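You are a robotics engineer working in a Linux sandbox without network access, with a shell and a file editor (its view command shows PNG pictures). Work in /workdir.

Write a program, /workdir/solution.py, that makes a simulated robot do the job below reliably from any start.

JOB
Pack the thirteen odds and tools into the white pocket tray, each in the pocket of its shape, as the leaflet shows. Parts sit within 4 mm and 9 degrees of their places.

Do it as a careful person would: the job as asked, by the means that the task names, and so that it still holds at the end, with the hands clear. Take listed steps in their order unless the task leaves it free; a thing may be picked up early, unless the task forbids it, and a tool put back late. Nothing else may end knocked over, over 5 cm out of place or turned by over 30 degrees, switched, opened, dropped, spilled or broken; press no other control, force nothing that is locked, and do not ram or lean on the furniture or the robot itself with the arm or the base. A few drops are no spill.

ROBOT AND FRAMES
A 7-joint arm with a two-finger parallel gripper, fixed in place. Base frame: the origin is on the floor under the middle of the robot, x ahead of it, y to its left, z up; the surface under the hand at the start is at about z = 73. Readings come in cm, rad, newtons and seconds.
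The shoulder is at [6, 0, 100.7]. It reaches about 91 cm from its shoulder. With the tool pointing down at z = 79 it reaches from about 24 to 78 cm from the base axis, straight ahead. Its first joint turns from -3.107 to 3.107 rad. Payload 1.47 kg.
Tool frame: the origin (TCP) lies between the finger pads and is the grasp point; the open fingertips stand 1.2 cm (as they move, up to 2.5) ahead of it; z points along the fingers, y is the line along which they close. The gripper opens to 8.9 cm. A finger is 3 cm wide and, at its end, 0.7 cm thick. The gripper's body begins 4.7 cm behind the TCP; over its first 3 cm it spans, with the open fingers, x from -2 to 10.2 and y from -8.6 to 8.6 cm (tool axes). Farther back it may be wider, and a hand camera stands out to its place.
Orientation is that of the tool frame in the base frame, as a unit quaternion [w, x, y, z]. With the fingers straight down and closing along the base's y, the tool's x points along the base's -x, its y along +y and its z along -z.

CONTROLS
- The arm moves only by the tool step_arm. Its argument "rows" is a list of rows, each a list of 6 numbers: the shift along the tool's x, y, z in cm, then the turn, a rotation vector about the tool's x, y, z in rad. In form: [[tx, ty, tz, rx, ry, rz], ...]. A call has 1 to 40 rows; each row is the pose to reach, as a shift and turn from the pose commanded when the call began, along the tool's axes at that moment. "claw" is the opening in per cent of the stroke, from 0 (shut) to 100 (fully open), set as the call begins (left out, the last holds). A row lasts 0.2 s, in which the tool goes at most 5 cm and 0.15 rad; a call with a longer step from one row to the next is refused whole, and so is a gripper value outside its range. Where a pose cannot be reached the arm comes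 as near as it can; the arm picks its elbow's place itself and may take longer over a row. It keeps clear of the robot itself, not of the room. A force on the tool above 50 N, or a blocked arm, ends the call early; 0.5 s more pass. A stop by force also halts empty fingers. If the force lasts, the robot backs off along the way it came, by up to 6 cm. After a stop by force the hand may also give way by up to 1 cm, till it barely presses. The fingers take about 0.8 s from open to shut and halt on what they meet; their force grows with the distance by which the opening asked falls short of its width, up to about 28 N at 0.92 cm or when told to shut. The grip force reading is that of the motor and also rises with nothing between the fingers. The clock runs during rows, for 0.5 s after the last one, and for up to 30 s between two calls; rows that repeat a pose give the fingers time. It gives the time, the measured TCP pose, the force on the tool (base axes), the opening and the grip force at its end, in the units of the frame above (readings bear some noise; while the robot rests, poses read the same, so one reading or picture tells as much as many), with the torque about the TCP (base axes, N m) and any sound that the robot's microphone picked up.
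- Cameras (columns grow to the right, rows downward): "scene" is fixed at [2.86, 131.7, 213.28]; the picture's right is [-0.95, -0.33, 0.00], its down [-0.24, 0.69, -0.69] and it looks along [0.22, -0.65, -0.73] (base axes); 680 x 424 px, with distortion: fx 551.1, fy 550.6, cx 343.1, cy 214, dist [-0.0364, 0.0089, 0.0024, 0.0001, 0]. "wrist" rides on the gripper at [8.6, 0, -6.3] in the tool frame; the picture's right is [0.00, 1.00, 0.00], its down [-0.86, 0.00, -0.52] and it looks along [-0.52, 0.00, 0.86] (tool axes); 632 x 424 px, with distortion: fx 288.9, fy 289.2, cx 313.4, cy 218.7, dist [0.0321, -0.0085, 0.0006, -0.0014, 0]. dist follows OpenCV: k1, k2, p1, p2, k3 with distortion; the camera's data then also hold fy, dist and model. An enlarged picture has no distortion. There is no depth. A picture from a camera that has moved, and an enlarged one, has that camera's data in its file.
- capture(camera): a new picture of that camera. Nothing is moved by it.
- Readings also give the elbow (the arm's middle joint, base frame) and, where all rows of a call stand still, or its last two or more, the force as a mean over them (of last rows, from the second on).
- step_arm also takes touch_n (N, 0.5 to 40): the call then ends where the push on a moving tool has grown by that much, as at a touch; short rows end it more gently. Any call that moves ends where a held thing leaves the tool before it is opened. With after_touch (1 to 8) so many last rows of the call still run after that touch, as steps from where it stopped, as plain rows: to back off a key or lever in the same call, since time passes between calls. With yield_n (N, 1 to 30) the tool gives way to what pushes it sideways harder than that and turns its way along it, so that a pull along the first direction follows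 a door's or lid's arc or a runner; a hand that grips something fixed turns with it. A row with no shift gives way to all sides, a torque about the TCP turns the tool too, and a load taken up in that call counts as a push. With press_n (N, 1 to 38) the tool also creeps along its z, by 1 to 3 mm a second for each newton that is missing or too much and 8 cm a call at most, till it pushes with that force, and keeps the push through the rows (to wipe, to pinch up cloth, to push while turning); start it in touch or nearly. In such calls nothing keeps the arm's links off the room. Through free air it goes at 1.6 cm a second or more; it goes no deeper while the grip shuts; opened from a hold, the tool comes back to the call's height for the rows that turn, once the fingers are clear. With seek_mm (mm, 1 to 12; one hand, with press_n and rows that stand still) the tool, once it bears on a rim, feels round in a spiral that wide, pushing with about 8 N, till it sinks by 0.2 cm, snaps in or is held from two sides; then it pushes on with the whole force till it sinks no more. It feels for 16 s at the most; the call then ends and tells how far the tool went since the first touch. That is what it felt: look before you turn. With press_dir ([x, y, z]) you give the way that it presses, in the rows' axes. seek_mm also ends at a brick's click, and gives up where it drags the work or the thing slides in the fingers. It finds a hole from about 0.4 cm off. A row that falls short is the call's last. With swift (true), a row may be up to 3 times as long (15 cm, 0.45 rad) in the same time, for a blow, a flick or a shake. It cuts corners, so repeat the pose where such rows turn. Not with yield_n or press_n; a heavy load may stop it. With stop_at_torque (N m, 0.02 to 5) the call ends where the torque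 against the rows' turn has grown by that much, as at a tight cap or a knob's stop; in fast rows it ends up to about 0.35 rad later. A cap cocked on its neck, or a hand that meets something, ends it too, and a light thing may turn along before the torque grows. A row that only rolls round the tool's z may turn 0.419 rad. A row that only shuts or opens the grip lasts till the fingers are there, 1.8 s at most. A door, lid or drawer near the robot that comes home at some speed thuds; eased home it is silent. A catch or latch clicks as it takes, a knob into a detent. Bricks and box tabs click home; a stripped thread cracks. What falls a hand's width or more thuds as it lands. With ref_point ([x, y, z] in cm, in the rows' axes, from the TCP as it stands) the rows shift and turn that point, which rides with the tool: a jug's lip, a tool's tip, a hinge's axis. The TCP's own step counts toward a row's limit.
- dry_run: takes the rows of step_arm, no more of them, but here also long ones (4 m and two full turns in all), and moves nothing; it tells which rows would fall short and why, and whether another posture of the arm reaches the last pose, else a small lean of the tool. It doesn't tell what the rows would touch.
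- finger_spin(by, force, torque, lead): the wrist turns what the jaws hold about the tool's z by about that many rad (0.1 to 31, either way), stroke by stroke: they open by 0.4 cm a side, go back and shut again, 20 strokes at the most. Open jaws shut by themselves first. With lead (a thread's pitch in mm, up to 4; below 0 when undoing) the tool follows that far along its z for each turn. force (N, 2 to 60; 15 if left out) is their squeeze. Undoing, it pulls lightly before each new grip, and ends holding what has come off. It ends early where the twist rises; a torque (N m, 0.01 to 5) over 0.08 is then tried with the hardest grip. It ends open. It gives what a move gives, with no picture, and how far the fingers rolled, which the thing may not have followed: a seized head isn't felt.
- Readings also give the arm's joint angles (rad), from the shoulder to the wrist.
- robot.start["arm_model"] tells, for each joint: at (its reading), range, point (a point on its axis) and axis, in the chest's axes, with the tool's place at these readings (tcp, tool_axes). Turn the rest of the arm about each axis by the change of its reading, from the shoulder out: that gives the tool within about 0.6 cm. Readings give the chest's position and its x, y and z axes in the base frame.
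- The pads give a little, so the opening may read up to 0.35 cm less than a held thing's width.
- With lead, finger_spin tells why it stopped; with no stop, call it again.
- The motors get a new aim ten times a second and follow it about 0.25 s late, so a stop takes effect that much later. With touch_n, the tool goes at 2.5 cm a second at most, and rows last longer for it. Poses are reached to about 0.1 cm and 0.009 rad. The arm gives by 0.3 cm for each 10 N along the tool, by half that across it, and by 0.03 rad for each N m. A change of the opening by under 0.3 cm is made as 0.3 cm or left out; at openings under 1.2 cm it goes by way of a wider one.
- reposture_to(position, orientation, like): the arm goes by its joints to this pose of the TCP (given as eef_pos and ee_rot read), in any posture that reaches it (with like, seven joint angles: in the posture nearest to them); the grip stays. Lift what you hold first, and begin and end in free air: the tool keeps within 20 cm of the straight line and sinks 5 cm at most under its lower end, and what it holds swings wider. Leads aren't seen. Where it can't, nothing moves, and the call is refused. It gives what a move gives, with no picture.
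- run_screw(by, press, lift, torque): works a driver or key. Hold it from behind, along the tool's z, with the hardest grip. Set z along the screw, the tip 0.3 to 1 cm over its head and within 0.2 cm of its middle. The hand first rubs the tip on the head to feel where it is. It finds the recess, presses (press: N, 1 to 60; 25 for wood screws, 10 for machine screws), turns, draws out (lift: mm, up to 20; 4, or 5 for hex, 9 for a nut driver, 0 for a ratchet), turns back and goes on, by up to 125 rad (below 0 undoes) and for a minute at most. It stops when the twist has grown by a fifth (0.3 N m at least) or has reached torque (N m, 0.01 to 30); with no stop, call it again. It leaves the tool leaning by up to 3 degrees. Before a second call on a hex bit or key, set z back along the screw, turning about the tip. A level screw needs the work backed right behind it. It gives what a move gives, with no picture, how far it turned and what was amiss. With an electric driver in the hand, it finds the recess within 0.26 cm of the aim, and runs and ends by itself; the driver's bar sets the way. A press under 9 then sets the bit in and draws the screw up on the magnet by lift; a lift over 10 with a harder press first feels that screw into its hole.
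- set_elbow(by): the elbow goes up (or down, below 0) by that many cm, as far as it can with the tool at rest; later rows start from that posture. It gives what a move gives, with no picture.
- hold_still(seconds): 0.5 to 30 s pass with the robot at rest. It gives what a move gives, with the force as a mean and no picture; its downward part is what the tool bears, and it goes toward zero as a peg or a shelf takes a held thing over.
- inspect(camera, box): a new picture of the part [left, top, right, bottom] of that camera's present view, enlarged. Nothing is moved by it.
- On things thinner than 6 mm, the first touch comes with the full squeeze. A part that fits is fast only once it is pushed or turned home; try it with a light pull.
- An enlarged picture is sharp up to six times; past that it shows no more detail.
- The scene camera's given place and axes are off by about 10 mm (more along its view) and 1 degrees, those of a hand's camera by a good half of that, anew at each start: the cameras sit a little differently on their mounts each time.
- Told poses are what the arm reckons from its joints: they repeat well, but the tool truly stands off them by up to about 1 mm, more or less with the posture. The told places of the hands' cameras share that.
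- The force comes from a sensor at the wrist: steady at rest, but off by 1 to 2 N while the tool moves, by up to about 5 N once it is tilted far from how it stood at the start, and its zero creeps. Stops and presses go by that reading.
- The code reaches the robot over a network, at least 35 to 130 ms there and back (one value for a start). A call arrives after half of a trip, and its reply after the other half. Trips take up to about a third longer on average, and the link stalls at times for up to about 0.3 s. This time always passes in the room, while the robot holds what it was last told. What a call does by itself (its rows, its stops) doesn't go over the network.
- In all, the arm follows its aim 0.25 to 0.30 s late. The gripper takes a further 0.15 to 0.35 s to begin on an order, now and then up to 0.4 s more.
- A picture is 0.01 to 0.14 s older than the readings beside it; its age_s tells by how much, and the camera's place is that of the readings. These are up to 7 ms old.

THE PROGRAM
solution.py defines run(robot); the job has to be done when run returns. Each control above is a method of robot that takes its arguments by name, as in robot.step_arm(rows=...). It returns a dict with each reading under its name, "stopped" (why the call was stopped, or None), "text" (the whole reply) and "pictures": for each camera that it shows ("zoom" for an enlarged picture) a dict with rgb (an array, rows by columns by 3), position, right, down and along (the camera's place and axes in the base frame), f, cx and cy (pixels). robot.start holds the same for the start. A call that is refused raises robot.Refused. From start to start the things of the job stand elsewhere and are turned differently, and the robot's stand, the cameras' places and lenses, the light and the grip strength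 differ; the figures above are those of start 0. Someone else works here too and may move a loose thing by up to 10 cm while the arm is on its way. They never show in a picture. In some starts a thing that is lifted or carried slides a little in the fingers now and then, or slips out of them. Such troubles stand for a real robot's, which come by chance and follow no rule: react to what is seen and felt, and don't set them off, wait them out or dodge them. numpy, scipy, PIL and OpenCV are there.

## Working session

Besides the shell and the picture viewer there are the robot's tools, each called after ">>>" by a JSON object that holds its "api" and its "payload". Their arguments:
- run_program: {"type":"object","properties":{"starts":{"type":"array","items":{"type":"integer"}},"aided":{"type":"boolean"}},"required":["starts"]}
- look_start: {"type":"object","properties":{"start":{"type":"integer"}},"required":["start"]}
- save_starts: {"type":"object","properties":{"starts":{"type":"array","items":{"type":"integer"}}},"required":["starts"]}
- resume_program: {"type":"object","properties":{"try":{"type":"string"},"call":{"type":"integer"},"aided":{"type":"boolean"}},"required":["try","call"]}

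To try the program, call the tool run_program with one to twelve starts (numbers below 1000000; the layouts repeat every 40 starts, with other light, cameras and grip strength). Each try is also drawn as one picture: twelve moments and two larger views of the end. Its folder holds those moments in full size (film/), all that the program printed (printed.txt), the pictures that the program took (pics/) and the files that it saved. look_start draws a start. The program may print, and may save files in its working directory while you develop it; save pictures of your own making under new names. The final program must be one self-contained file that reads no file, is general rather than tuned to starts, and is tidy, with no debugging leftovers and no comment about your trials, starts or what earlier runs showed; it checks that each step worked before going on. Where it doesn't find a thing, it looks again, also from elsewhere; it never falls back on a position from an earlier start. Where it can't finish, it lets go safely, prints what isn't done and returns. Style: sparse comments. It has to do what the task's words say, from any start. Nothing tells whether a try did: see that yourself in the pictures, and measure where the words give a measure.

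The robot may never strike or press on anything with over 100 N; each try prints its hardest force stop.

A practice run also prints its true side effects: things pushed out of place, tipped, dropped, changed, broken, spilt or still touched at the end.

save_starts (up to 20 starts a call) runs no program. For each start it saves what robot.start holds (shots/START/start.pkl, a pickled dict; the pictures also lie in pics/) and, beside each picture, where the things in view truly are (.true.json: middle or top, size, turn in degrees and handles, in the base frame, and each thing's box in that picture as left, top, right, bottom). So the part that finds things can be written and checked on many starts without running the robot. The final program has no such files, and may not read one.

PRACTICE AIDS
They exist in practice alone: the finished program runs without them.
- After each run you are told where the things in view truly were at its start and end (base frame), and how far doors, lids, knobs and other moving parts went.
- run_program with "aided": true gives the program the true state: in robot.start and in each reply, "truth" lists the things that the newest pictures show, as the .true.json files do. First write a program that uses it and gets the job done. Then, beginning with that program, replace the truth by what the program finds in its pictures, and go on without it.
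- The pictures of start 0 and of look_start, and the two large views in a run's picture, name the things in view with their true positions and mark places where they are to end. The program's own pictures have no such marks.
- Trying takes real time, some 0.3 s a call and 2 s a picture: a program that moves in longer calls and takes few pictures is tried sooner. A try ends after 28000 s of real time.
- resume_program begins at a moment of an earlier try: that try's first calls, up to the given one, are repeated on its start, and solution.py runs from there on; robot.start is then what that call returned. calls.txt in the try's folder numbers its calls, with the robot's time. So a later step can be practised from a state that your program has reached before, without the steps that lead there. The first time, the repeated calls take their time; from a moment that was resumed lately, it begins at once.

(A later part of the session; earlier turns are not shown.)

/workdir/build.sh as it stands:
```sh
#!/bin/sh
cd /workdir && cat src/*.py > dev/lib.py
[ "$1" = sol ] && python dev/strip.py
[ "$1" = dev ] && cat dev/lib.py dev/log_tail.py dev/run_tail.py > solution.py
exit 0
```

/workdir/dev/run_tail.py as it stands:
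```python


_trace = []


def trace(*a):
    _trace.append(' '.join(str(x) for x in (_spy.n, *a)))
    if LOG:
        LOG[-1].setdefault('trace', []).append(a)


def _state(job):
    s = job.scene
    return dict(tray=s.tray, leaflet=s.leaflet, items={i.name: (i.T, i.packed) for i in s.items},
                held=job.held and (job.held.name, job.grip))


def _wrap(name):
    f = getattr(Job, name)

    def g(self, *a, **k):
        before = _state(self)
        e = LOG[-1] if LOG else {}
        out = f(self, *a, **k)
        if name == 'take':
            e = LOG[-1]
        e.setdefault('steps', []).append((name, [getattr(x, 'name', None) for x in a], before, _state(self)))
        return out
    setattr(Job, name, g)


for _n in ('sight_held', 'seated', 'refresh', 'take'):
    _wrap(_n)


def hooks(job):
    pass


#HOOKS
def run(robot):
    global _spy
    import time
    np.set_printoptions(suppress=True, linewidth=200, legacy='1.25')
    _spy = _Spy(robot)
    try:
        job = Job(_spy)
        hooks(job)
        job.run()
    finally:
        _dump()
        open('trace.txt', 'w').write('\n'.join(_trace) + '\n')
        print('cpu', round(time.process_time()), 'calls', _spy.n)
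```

```bash
cd /workdir && python dev/judge.py 052 && cat dev/judge.py && grep -h gain runs/052_*/trace.txt
```

```text
052_start208 ALL IN (0.18) order ok {'lowered': 13} cpu 44 calls 388
052_start209 ALL IN (0.20) order ok {'slid': 2, 'lowered': 17} cpu 44 calls 403
052_start216 ['marker 0.1cm 0deg tilt 12'] order ok {'slid': 1, 'lowered': 13, 'reposture': 1} cpu 44 calls 390
052_start236 ALL IN (0.15) order ok {'slid': 1, 'lowered': 14} cpu 44 calls 390
052_start328 ALL IN (0.19) order ok {'slipped': 1, 'slid': 2, 'lowered': 13, 'short': 1} cpu 43 calls 387
"""verdict per run from the last truth seen + trace summary (aided runs)"""
import sys,os; sys.path.insert(0,'/workdir/dev')
from data import *
def verdict(things):
    tray=tpose([t for t in things if 'tray' in t['name']][0]);bad=[];worst=0
    for name,P,x,y,turn in STEPS:
        seat=tray@pose((x,y,TRAY_TOP-P.depth),(0,0,turn));mid=apply(seat,P.middle)
        ts=[t for t in things if NAMES.get(t['name']) is P]
        if not ts: bad.append(name+' unseen');continue
        t=min(ts,key=lambda t:np.linalg.norm(t['centre']-mid));d=np.linalg.norm(t['centre']-mid)
        n=P.repeats or P.turns;a=abs(np.degrees(wrap(np.radians(t['yaw'])-heading(seat[:3,0]),2*PI/n))) if n else 0
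        worst=max(worst,d)
        if d>.35 or a>8 or t['tilt']>5: bad.append(f'{name} {d:.1f}cm {a:.0f}deg tilt {t["tilt"]}')
    return bad or f'ALL IN ({worst:.2f})'
for pat in sys.argv[1:]:
  for r in sorted(map(os.path.basename,glob.glob(f'/workdir/runs/{pat}*' if '_' not in pat else f'/workdir/runs/{pat}')),key=lambda r:(r[:3],int(r.split('start')[1].split('_')[0]))):
    tr=open(f'/workdir/runs/{r}/trace.txt').read().split('\n')
    order=[]
    for l in tr:
        w=l.split()
        if len(w)>2 and w[1]=='move':
            nm=' '.join(w[2:4]) if w[2] in('fuse','first','second') else w[2]
            if not order or order[-1]!=nm: order.append(nm)
    cnt=lambda k:sum(k in l for l in tr)
    L=pickle.load(open(f'/workdir/runs/{r}/log.pkl','rb'));th=[t for e in [e for e in L if e['call']=='capture'][-2:] for t in e['out'].get('truth') or ()]
    print(r,verdict(th) if any('tray' in t['name'] for t in th) else '-','order ok' if order==[s[0] for s in STEPS] else order,{k.strip():cnt(k) for k in('slipped',' slid ','lowered','askew','no room',' dry ','tray lost','reposture','down False',' short ') if cnt(k)},open(f'/workdir/runs/{r}/printed.txt').read().strip()[-200:].replace('\n',' | '))
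27 gain [0.931 1.014 1.063]
27 gain [1.065 1.019 0.927]
27 gain [1.074 0.997 0.939]
27 gain [0.95  1.008 1.045]
27 gain [1.147 0.989 0.897]
```

View /workdir/runs/052_start328/film.png

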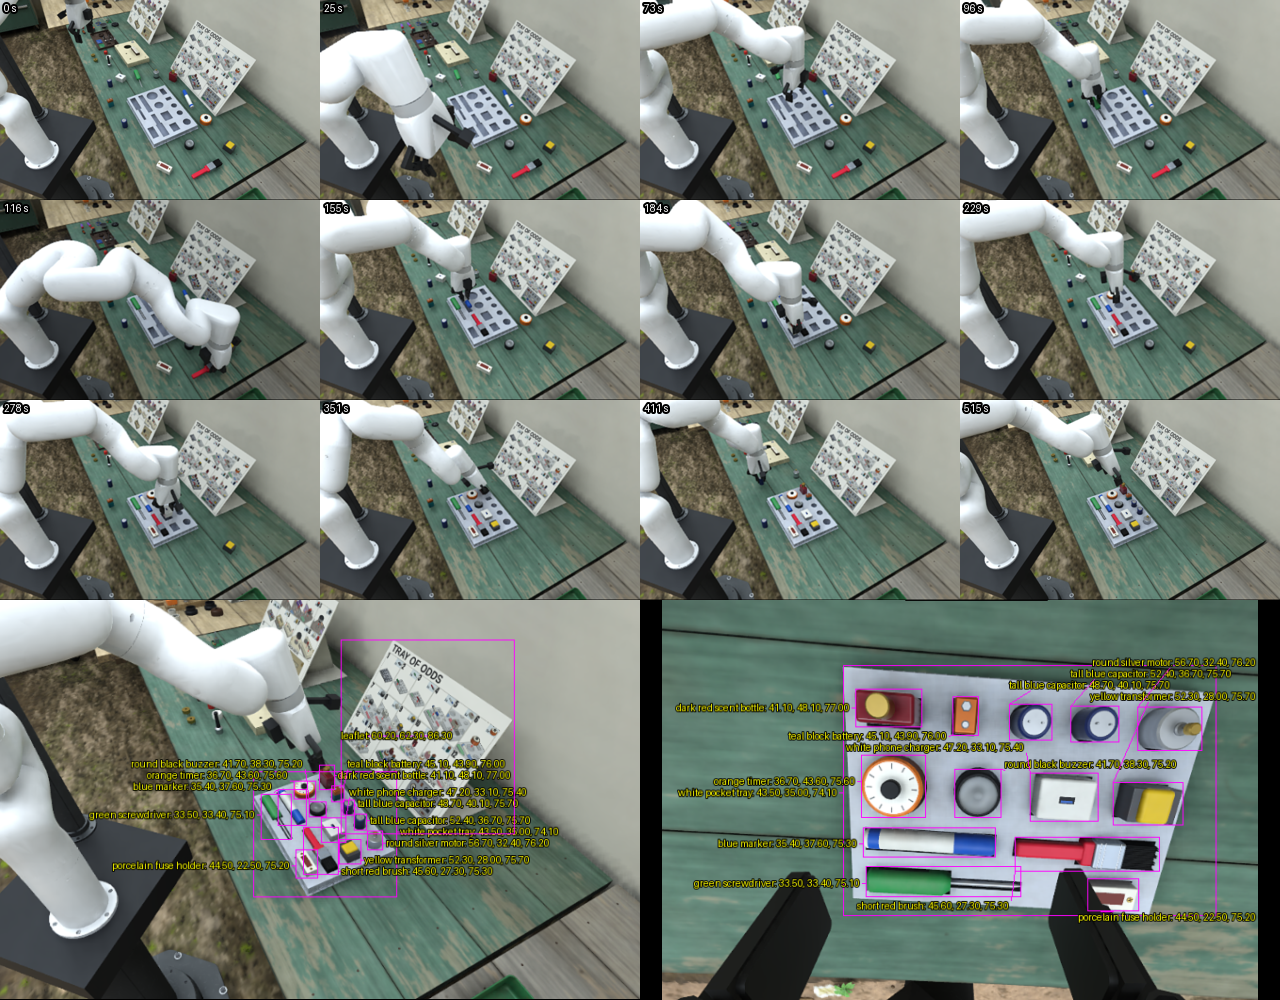

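```bash
cd /workdir && grep -n -i -A22 "move marker" runs/052_start216/trace.txt | head -60; cat dev/data.py; cat src/b_parts.py
```

```text
45:82 move marker True 5.4 (0, 0) [ 0.77 69.15 76.26  0.   -0.   -1.52] [ 0.83 54.9  77.61  0.   -0.    0.15]
46-85 sight marker (0.9, 0.93, 1.0, array([-0.04, -0.02,  0.06]))
47-87 sight marker (0.73, 0.91, 1.0, array([ 0.01, -0.02,  0.  ]))
48-89 down True [0.05 0.09 0.06]
49-90 gripped 1.84 1.9
50-91 in hand 0.91 206 [-0.02 -0.02 -0.  ] [-0.001 -0.    -0.001]
51-94 held 0.54
52-94   slid 0.84 [ 0.    0.01 -0.23] [ 0.     0.003 -0.   ]
53-94 line up 0.22 0.89
54-96 held 0.86
55-96 line up 0.08 0.86
56-98 lowered 0.16 False to seat -0.1 [0.06 0.01]
57-104 seated marker 0.82 [-0.13  0.1   0.08]
58-106 move fuse holder True 2.9 (0, 0) [ 0.02 62.23 76.54 -0.    0.   -0.53] [ 0.87 37.55 77.55 -0.   -0.   -1.47]
59-109 sight fuse holder (0.89, 0.98, 1.0, array([-0.05,  0.09,  0.03]))
60-111 sight fuse holder (0.77, 0.96, 1.0, array([-0.02,  0.02,  0.02]))
61-113 down True [-0.01 -0.02  0.02]
62-114 gripped 5.59 5.6
63-115 in hand 0.94 262 [ 0.01 -0.04  0.04] [0.003 0.002 0.002]
64-115 inward fuse holder [-8.3  3.4  0. ]
65-120 held 0.95
66-120 line up 0.04 0.92
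67-122 held 0.94
import sys,pickle,glob,json; sys.path.insert(0,'/workdir/dev')
from lib import *
np.set_printoptions(suppress=True,linewidth=200,precision=3)
NAMES={'green screwdriver':SCREWDRIVER,'short red brush':BRUSH,'blue marker':MARKER,'porcelain fuse holder':FUSE_HOLDER,'orange timer':TIMER,'round black buzzer':BUZZER,'white phone charger':CHARGER,'yellow transformer':TRANSFORMER,'dark red scent bottle':BOTTLE,'teal block battery':BATTERY,'tall blue capacitor':CAPACITOR,'round silver motor':MOTOR}
NAME={v:k.split()[-1] for k,v in NAMES.items()}
def tpose(t): return pose([*t['centre'][:2],t['foot_top_z'][0]],[0,0,np.radians(t['yaw'])])
def layout(s):
    out={}
    for f in glob.glob(f'/workdir/shots/{s%40}/pics/*.true.json'):
        for t in json.load(open(f))['things']: out[(t['name'],round(t['centre'][0]),round(t['centre'][1]))]=t
    return list(out.values())
S8=(0,1,2,6,7,8,16,23,30,33,36,39)
def views008(s):
    fix=pickle.load(open('/workdir/dev/fix008.pkl','rb'))[s]
    out=[]
    V=pickle.load(open(f'/workdir/runs/008_start{s}/views.pkl','rb'))[:8]
    for v in V:
        w=View(v,fix)
        for h in finger_hulls(v['open']): w.cover(w.blind,apply(v['tool'],h))
        out.append(w)
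    tr={}
    for v in V:
        for t in v['truth']: tr[(t['name'],round(t['centre'][0]),round(t['centre'][1]))]=t
    return out,list(tr.values())
def zooms0():
    he=pickle.load(open('/workdir/dev/he0.pkl','rb'))
    return [(View(v,pose(he[:3],he[3:6])),v['truth']) for v in pickle.load(open('/workdir/dev/views0.pkl','rb')) if v['name'] in NAMES]
def draw(im,w,P,T,col=(255,0,255),k=1):
    uv=w.project(apply(T,P.outline(apply(inv(T),w.eye),w.f*k,300)[0]))
    for p in uv: cv2.circle(im,tuple((((p+.5)*k-.5)*16).astype(int)),10,col,-1,cv2.LINE_AA,4)
S9=(0,1,2,5,6,7,15,16,19,21,29,32)
def log(run):
    L=pickle.load(open(f'/workdir/runs/{run}/log.pkl','rb'))
    fs=sorted([f for f in glob.glob(f'/workdir/runs/{run}/pics/*.png') if '/000_' not in f],key=lambda f:int(f.split('/')[-1].split('_')[0]))
    for e,f in zip([e for e in L if e['pic']],fs): e['file']=f
    return L
def picture(run,e):
    c,p=list(e['pic'].items())[0]
    return dict(p,rgb=cv2.imread(e['file'])[:,:,::-1])
def view_of(run,e,fix=None):
    a=Arm.__new__(Arm);a.mount=e['mount'];a.fix=e['fix'] if fix is None else fix;a.gain=e.get('gain',np.ones(3))
    a.reading=e['tool'];a.opening=e['opening']
    return a.view(picture(run,e))
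def load(run,fix=None):
    L=log(run);tr={}
    for e in L:
        for t in e['out'].get('truth') or (): tr[(t['name'],round(t['centre'][0]),round(t['centre'][1]))]=t
    return [view_of(run,e,fix) for e in L if 'tool' in e],list(tr.values())
ITEM={s[0]:s[1] for s in STEPS}
def sheet(ims,cols=3,size=(420,420),out='/tmp/a.png'):
    ims=[cv2.resize(i,size,interpolation=cv2.INTER_CUBIC) if i.shape[1::-1]!=size else i for i in ims]
    while len(ims)%cols: ims.append(np.zeros_like(ims[0]))
    cv2.imwrite(out,np.vstack([np.hstack(ims[i:i+cols]) for i in range(0,len(ims),cols)])[:,:,::-1])
def crop(w,P,Ts,size=420,label='',margin=1.35):
    uv=w.project(apply(Ts[0],P.points)); c=(uv.min(0)+uv.max(0))/2; h=max(20,(uv.max(0)-uv.min(0)).max()/2*margin); k=size/2/h
    M=np.array([[k,0,size/2-k*c[0]],[0,k,size/2-k*c[1]]])
    im=cv2.warpAffine(w.rgb,M,(size,size),flags=cv2.INTER_CUBIC)
    for T,col in zip(Ts,((255,0,255),(0,255,255),(0,255,0))):
        if col is None: continue
        uv=w.project(apply(T,P.outline(apply(inv(T),w.eye),w.f*k/3,300)[0])); uv=uv[w.sees(uv)]
        for p in uv: cv2.circle(im,tuple(((p*k+M[:,2])*16).astype(int)),14,col,-1,cv2.LINE_AA,4)
    cv2.putText(im,str(label),(4,16),0,0.55,(255,255,0),1,cv2.LINE_AA)
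    return im
def matches(w,P,T,reach=0.06,size=500,around=None,things=(),label=''):
    """crop with model outline (magenta) and found edges (green trusted)"""
    uv=w.project(apply(T,P.points if around is None else around)); c=(uv.min(0)+uv.max(0))/2; h=(uv.max(0)-uv.min(0)).max()/2*1.12; k=size/2/h
    M=np.array([[k,0,size/2-k*c[0]],[0,k,size/2-k*c[1]]]); im=cv2.warpAffine(w.rgb,M,(size,size),flags=cv2.INTER_CUBIC)
    m=match_outline(w,P,T,max(1.6,reach*w.f/np.linalg.norm(T[:3,3]-w.eye)),things)
    if m:
        for p,q,t in zip(w.project(apply(T,m[0])),m[2],m[3]):
            cv2.circle(im,tuple(((p*k+M[:,2])*16).astype(int)),10,(255,0,255),-1,cv2.LINE_AA,4)
            if t>0.3: cv2.circle(im,tuple(((q*k+M[:,2])*16).astype(int)),10,(0,255,255),-1,cv2.LINE_AA,4)
    cv2.putText(im,str(label),(4,16),0,0.55,(255,255,0),1,cv2.LINE_AA)
    return im
def scene_at(L,n):
    st=[s for e in L if e['n']<=n for s in e.get('steps',())][-1][3]
    sc=Scene(); sc.tray=st['tray']; sc.leaflet=st['leaflet']
    for it in sc.items: it.T,it.packed=st['items'][it.name]; it.last=it.T
    return sc
def job_at(L,n):
    j=Job.__new__(Job); j.scene=scene_at(L,n); j.held=None; return j
def at(L,n): return [e for e in L if e['n']==n][0]
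def against(sc,view,rims=True,tray=True):
    import copy
    view=copy.copy(view);view.odds_cache={}
    if tray: view.known=1-masked(view,[(TRAY_BULK,sc.tray)])|masked(view,sc.things())
    view.blind=view.blind.copy()
    if rims:
        for ring in TRAY.rings:
            pts=np.linspace(ring,np.roll(ring,-1,0),6,axis=1).reshape(-1,2)
            cv2.polylines(view.blind,[(16*view.project(apply(sc.tray,np.c_[pts,np.full(len(pts),TRAY_TOP)]))).astype(np.int32)],True,1,3,shift=4)
    return view


# ---------------------------------------------------------------- the parts

def block(length, width, z0, z1, bevel=0.0):
    return box(-length / 2, length / 2, -width / 2, width / 2, z0, z1, bevel)


def cut(points, z0, z1):
    return np.column_stack([points[:, :2], np.clip(points[:, 2], z0, z1)])


def drum(radius, z0, z1, chamfer=0.0, at=(0, 0), sides=32):
    top = [(z1 - chamfer, radius), (z1, radius - chamfer)] if chamfer else [(z1, radius)]
    return lathe([(z0, radius)] + top, at, sides)


def ring(radius, z, count, at=(0, 0), turn=0.0):
    a = np.arange(count) * 2 * PI / count + turn
    return np.column_stack([at[0] + radius * np.cos(a), at[1] + radius * np.sin(a), np.full(count, z)])


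class Part(Shape):
    """Its frame lies in the middle of its underside, x along its length.

    kind: "rod" lies along x, "drum" stands along z, "block" has flat sides. body: the box that the fingers may take.
    marks: pairs of points that differ in colour, which tell how it is turned; they repeat so many times a turn.
    inlay: where both ends have the same shape, points on the top's inlay and points beside it.
    """

    def __init__(self, kind, solids, body, depth, marks=None, repeats=0, inlay=None):
        super().__init__(solids)
        self.kind, self.depth, self.marks, self.repeats, self.inlay = kind, depth, marks, repeats, inlay
        self.body = np.array(body, float).reshape(3, 2)
        self.turns = {"drum": 0, "block": 2}[kind] if self.radius < 5 else 1
        self.axis = np.array({"rod": (1, 0, 0), "drum": UP, "block": (0, 0, 0)}[kind], float)
        points, normals, solid = self.skin(900)
        colour = self.colours[solid]
        share = np.sqrt(np.bincount(colour).astype(float) + 1e-9)
        keep = np.arange(len(points)) * 0.618034 % 1 < 260 / (share.sum() * share[colour])
        self.surface = points[keep], normals[keep], colour[keep]

    def resting(self, turn, place):
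        """Its pose when turned so and set down on this place."""
        T = pose(turn=turn)
        return shifted(T, place - np.r_[apply(T, self.middle)[:2], apply(T, self.points)[:, 2].min()])

    def tumbles(self):
        """The ways that it can lie after a fall, as turns."""
        sides = ((PI / 2, 0, 0), (-PI / 2, 0, 0), (0, PI / 2, 0), (0, -PI / 2, 0), (PI, 0, 0))
        return {0: sides[::4], 1: sides[:2] * (self.kind == "block"), 2: sides}[self.turns]

    def leanings(self):
        """The ways that it can lean on something."""
        return tuple(tuple(np.divide(turn, 2)) for turn in self.tumbles() if turn[0] != PI)

    def twins(self, T):
        """The poses that differ only by the inlay: turned over, and rolled if its section is square."""
        count = 4 if self.kind == "block" and np.ptp((self.high - self.low)[1:]) < 0.1 else 2
        return [T @ pose(self.middle, (2 * PI * k / count, 0, 0)) @ pose(-self.middle) for k in range(count)]


SCREWDRIVER = Part("rod", [("green", rod([(-7.52, 0.9), (-7.25, 1.2), (-0.3, 1.2), (0.5, 0.7)], 1.2)),
                           ("steel", rod([(0.5, 0.22), (6.5, 0.22), (7.45, 0.08)], 1.2, 12))],
                   (-6.0, -0.4, -1.2, 1.2, 0, 2.4), 1.3)
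BRUSH = Part("block", [("red", box(-6.38, 0.2, -0.8, 0.8, 0.3, 1.44, 0.3)),
                       ("red", box(-0.25, 1.1, -1.24, 1.24, 0.18, 1.58, 0.25)),
                       ("steel", box(0.8, 3.44, -1.3, 1.3, 0.14, 1.66, 0.05)),
                       ("black", box(3.44, 6.44, -1.2, 1.2, 0.17, 1.63))],
             (-0.2, 3.0, -1.3, 1.3, 0.1, 1.7), 0.8)
MARKER = Part("rod", [("white", rod([(-5.98, 0.76), (-5.8, 0.95), (2.23, 0.95)], 0.95)),
                      ("blue", rod([(-5.57, 0.965), (-4.58, 0.965)], 0.95)),
                      ("blue", rod([(2.23, 1.0), (5.9, 1.0), (6.03, 0.88)], 0.95))],
              (-2.5, 2.5, -0.95, 0.95, 0, 1.9), 0.9)
FUSE_HOLDER = Part("block", [("white", block(5.6, 2.4, 0, 2.38, 0.12)), ("brick", block(3.2, 1.2, 2.38, 2.4))],
                   (-2.8, 2.8, -1.2, 1.2, 0, 2.4), 1.2, inlay=(block(2, 0.4, 2.4, 2.4), block(3, 1.8, 2.4, 2.4)))
TIMER = Part("drum", [("orange", lathe([(0, 2.37), (0.22, 2.59), (2.21, 2.59), (2.42, 2.38)])),
                      ("white", drum(2.24, 2.42, 2.44)), ("black", drum(0.78, 2.44, 3.1, 0.08, sides=24))],
             (-2.6, 2.6, -2.6, 2.6, 0, 2.3), 1.1,
             marks=(ring(1.8, 2.44, 12), ring(1.8, 2.44, 60)), repeats=12)
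BUZZER = Part("drum", [("black", drum(2.0, 0, 1.92)), ("steel", drum(1.65, 1.92, 2.15))],
              (-2, 2, -2, 2, 0, 1.9), 1.0, inlay=(ring(1.0, 2.15, 12), ring(1.85, 1.92, 12)))
CHARGER = Part("block", [("white", block(4.8, 3.6, 0, 2.8, 0.3)), ("black", block(1.3, 0.6, 2.8, 2.81))],
               (-2.4, 2.4, -1.8, 1.8, 0.2, 2.6), 1.2,
               marks=(box(-0.3, 0.3, 0.1, 0.15, 2.81, 2.81), box(-1.3, 1.3, -0.5, 0.5, 2.8, 2.8)), repeats=1,
               inlay=(block(0.6, 0.2, 2.8, 2.8), block(2.6, 1.6, 2.8, 2.8)))
TRANSFORMER = Part("block", [("iron", block(3.96, 2.96, 0, 3.14)),
                             ("yellow", cut(block(2.56, 2.97, 2, 3.6, 0.38), 3.14, 4))],
                   (-2, 2, -1.5, 1.5, 0, 3.0), 1.3)
BOTTLE = Part("block", [("wine", block(4.17, 2.17, 0, 5.02, 0.25)), ("gold", drum(0.8, 5.02, 6.8, 0.08, sides=24))],
              (-2.1, 2.1, -1.1, 1.1, 0.2, 4.8), 1.6)
BATTERY = Part("block", [("teal", cut(block(2.58, 1.68, 0, 4.54, 0.16), 0, 3.35)),
                         ("copper", cut(block(2.58, 1.68, 0, 4.54, 0.16), 3.35, 5)),
                         ("steel", drum(0.34, 4.54, 4.8, 0.05, (0.63, 0), 12)),
                         ("steel", drum(0.27, 4.54, 4.8, 0.05, (-0.63, 0), 12))],
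               (-1.3, 1.3, -0.85, 0.85, 0.1, 4.4), 1.6,
               marks=(ring(0.3, 4.8, 12, (0.64, 0)), ring(0.55, 4.55, 12, (0.64, 0))), repeats=1)
CAPACITOR = Part("drum", [("navy", drum(1.24, 0, 4.18, 0.11)), ("steel", drum(0.93, 4.18, 4.2))],
                 (-1.25, 1.25, -1.25, 1.25, 0, 4.0), 1.6,
                 marks=(np.vstack([ring(0.06, z, 8, (x, 0)) for x in (-0.5, 0.5) for z in (4.22, 4.3, 4.38)]),
                        np.vstack([ring(r, 4.2, 16) for r in (0.2, 0.5, 0.75)])),
                 repeats=2, inlay=(ring(0.6, 4.2, 12), ring(1.08, 4.18, 12)))
MOTOR = Part("drum", [("black", drum(1.6, 0, 0.7)), ("can", drum(1.6, 0.7, 3.77, 0.14)),
                      ("can", drum(0.15, 3.77, 4.69, sides=8)), ("gold", drum(0.44, 4.69, 5.25, 0.05, sides=12))],
             (-1.6, 1.6, -1.6, 1.6, 0, 3.6), 1.6)

# The stub aerial is no part of the job, but stands high and is easily knocked over.
AERIAL = Part("drum", [("steel", lathe([(0, 1.15), (1.0, 1.15), (1.6, 0.7)])),
                       ("black", drum(0.6, 1.6, 7, 0.1, sides=20))], (0,) * 6, 0)
AERIAL_BULK = Shape([("black", drum(1.3, 0, 7, sides=12))])

# The leaflet's steps: name, part, and its pocket's x, y and turn on the tray.
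STEPS = [("screwdriver", SCREWDRIVER, -5.96, -8.2, 0), ("brush", BRUSH, 7, -4, 0), ("marker", MARKER, -7.5, -4, 0),
         ("fuse holder", FUSE_HOLDER, 9.5, -8.2, 0), ("timer", TIMER, -10.8, 1.2, 0), ("buzzer", BUZZER, -3.5, 1.2, 0),
         ("charger", CHARGER, 4, 1.2, 0), ("transformer", TRANSFORMER, 11.2, 1.2, 0), ("bottle", BOTTLE, -11, 7.4, 0),
         ("battery", BATTERY, -5.2, 7.4, PI / 2), ("first capacitor", CAPACITOR, 0, 7.4, 0),
         ("second capacitor", CAPACITOR, 5.2, 7.4, 0), ("motor", MOTOR, 11.2, 7.4, 0)]
```

```bash
cd /workdir; cat dev/t_roll.py dev/t_roll2.py | head -80
```

```text
from data import *
import os
for run in sorted(map(os.path.basename,sum((glob.glob(f'/workdir/runs/{p}*') for p in sys.argv[1:]),[]))):
    if not os.path.exists(f'/workdir/runs/{run}/log.pkl'): continue
    L=pickle.load(open(f'/workdir/runs/{run}/log.pkl','rb'));last=None;out=[]
    for e in L:
        for t in e['out'].get('truth') or ():
            if t['name']=='blue marker' and (last is None or abs(t['tilt']-last)>1): last=t['tilt'];out.append((e['n'],last,t['centre'][2]))
    tr=open(f'/workdir/runs/{run}/trace.txt').read().split('\n')
    ev=[' '.join(l.split()[:2]) for l in tr if 'marker' in l and l.split()[1] in('move','seated','slipped','DROP','inward')]
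    print(run,out,ev[:5])
import sys,os; sys.path.insert(0,'/workdir/dev')
from data import *
def rd(o):
    w,x,y,z=o['ee_rot'];return pose(o['eef_pos'],Rotation.from_quat([x,y,z,w]).as_rotvec())
for nm in sys.argv[1].split(','):
 for pat in sys.argv[2:]:
  for r in sorted(map(os.path.basename,glob.glob(f'/workdir/runs/{pat}*'))):
    L=pickle.load(open(f'/workdir/runs/{r}/log.pkl','rb'))
    P=ITEM[nm];step=[s for s in STEPS if s[0]==nm][0];cur=None
    for i,e in enumerate(L):
        for st in e.get('steps',()):
            if st[0]=='sight_held': look=e;held=st[3]['held']
        for t in e.get('trace',()):
            if t[0]=='move': cur=t[1] if t[2] else None
            if t[0]=='lowered' and cur==nm:
                nxt=[s for x in L[i:] for s in x.get('steps',())][0];tray=nxt[2]['tray']
                p=list(look['pic'].values())[0];tool=frame(p['right'],p['down'],p['along'],p['position'])@inv(look['mount'])
                off=(tool-look['tool'])[:3,3]
                now=shifted(rd(e['out']),off);seat=tray@pose((step[2],step[3],TRAY_TOP-P.depth),(0,0,step[4]))
                d=inv(seat)@now@held[1]
                ends=apply(d,[(P.low[0],0,P.middle[2]),(P.high[0],0,P.middle[2])])
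                tl=[x['tilt'] for y in L[i:i+8] if y['call']=='capture' for x in y['out'].get('truth') or () if NAMES.get(x['name']) is P]
                print(r,nm[:6],'lat ends',ends[:,1].round(2),'along',d[0,3].round(2),'z',(ends[:,2]-P.middle[2]).round(2),'short %.2f'%t[1],'F',(np.array(e['out']['force'])@tray[:3,:3]).round(1),'tilt',tl[:1],'lean',to_polar(now)[[1,3,4,5]].round(2))
```

```bash
cd /workdir && ./build.sh sol && cp solution.py dev/sol_053.py && cp -r src /tmp/src_v12 && grep -c trace solution.py; awk 'length>122' solution.py | wc -l; wc -l solution.py; python -c "import ast;ast.parse(open('solution.py').read())"; grep -n '#' solution.py; (OMP_NUM_THREADS=1 nohup python dev/t_bal.py /tmp/bal.pkl raw 1 > /tmp/bal.log 2>&1 &)
```

```text
2180 lines; longest 122
0
0
2179 solution.py
18:# ---------------------------------------------------------------- geometry
116:            stout = np.sort(np.ptp(points, axis=0))[1] > 0.5  # thin shafts glint, so their edges mislead
183:# ---------------------------------------------------------------- colours
185:# How each material looks on faces that point sideways, and on those that point up.
234:# ---------------------------------------------------------------- the tray and the leaflet
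284:# The leaflet and its stand; the frame lies in the middle of the sheet's foot, x toward its back.
288:# ---------------------------------------------------------------- the parts
392:# The stub aerial is no part of the job, but stands high and is easily knocked over.
397:# The leaflet's steps: name, part, and its pocket's x, y and turn on the tray.
405:# ---------------------------------------------------------------- pictures
605:# ---------------------------------------------------------------- the table from above
723:# ---------------------------------------------------------------- finding parts
948:# ---------------------------------------------------------------- the arm
1116:# ---------------------------------------------------------------- where things are, and how to take them
1429:        drop_price = 50 if not home else 1.5 if part is MARKER else 0.8  # the marker rolls if it falls far
1529:# ---------------------------------------------------------------- the job
1546:    # ------------------------------------------------ getting about
1645:    # ------------------------------------------------ the first look round
1740:    # ------------------------------------------------ keeping track
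1846:    # ------------------------------------------------ taking a part
1929:                    item.lose()  # the fingertips met nothing
1974:    # ------------------------------------------------ setting it down
2107:        item.marks_read &= item.part.kind != "drum"  # a round part may have turned between the pads
```

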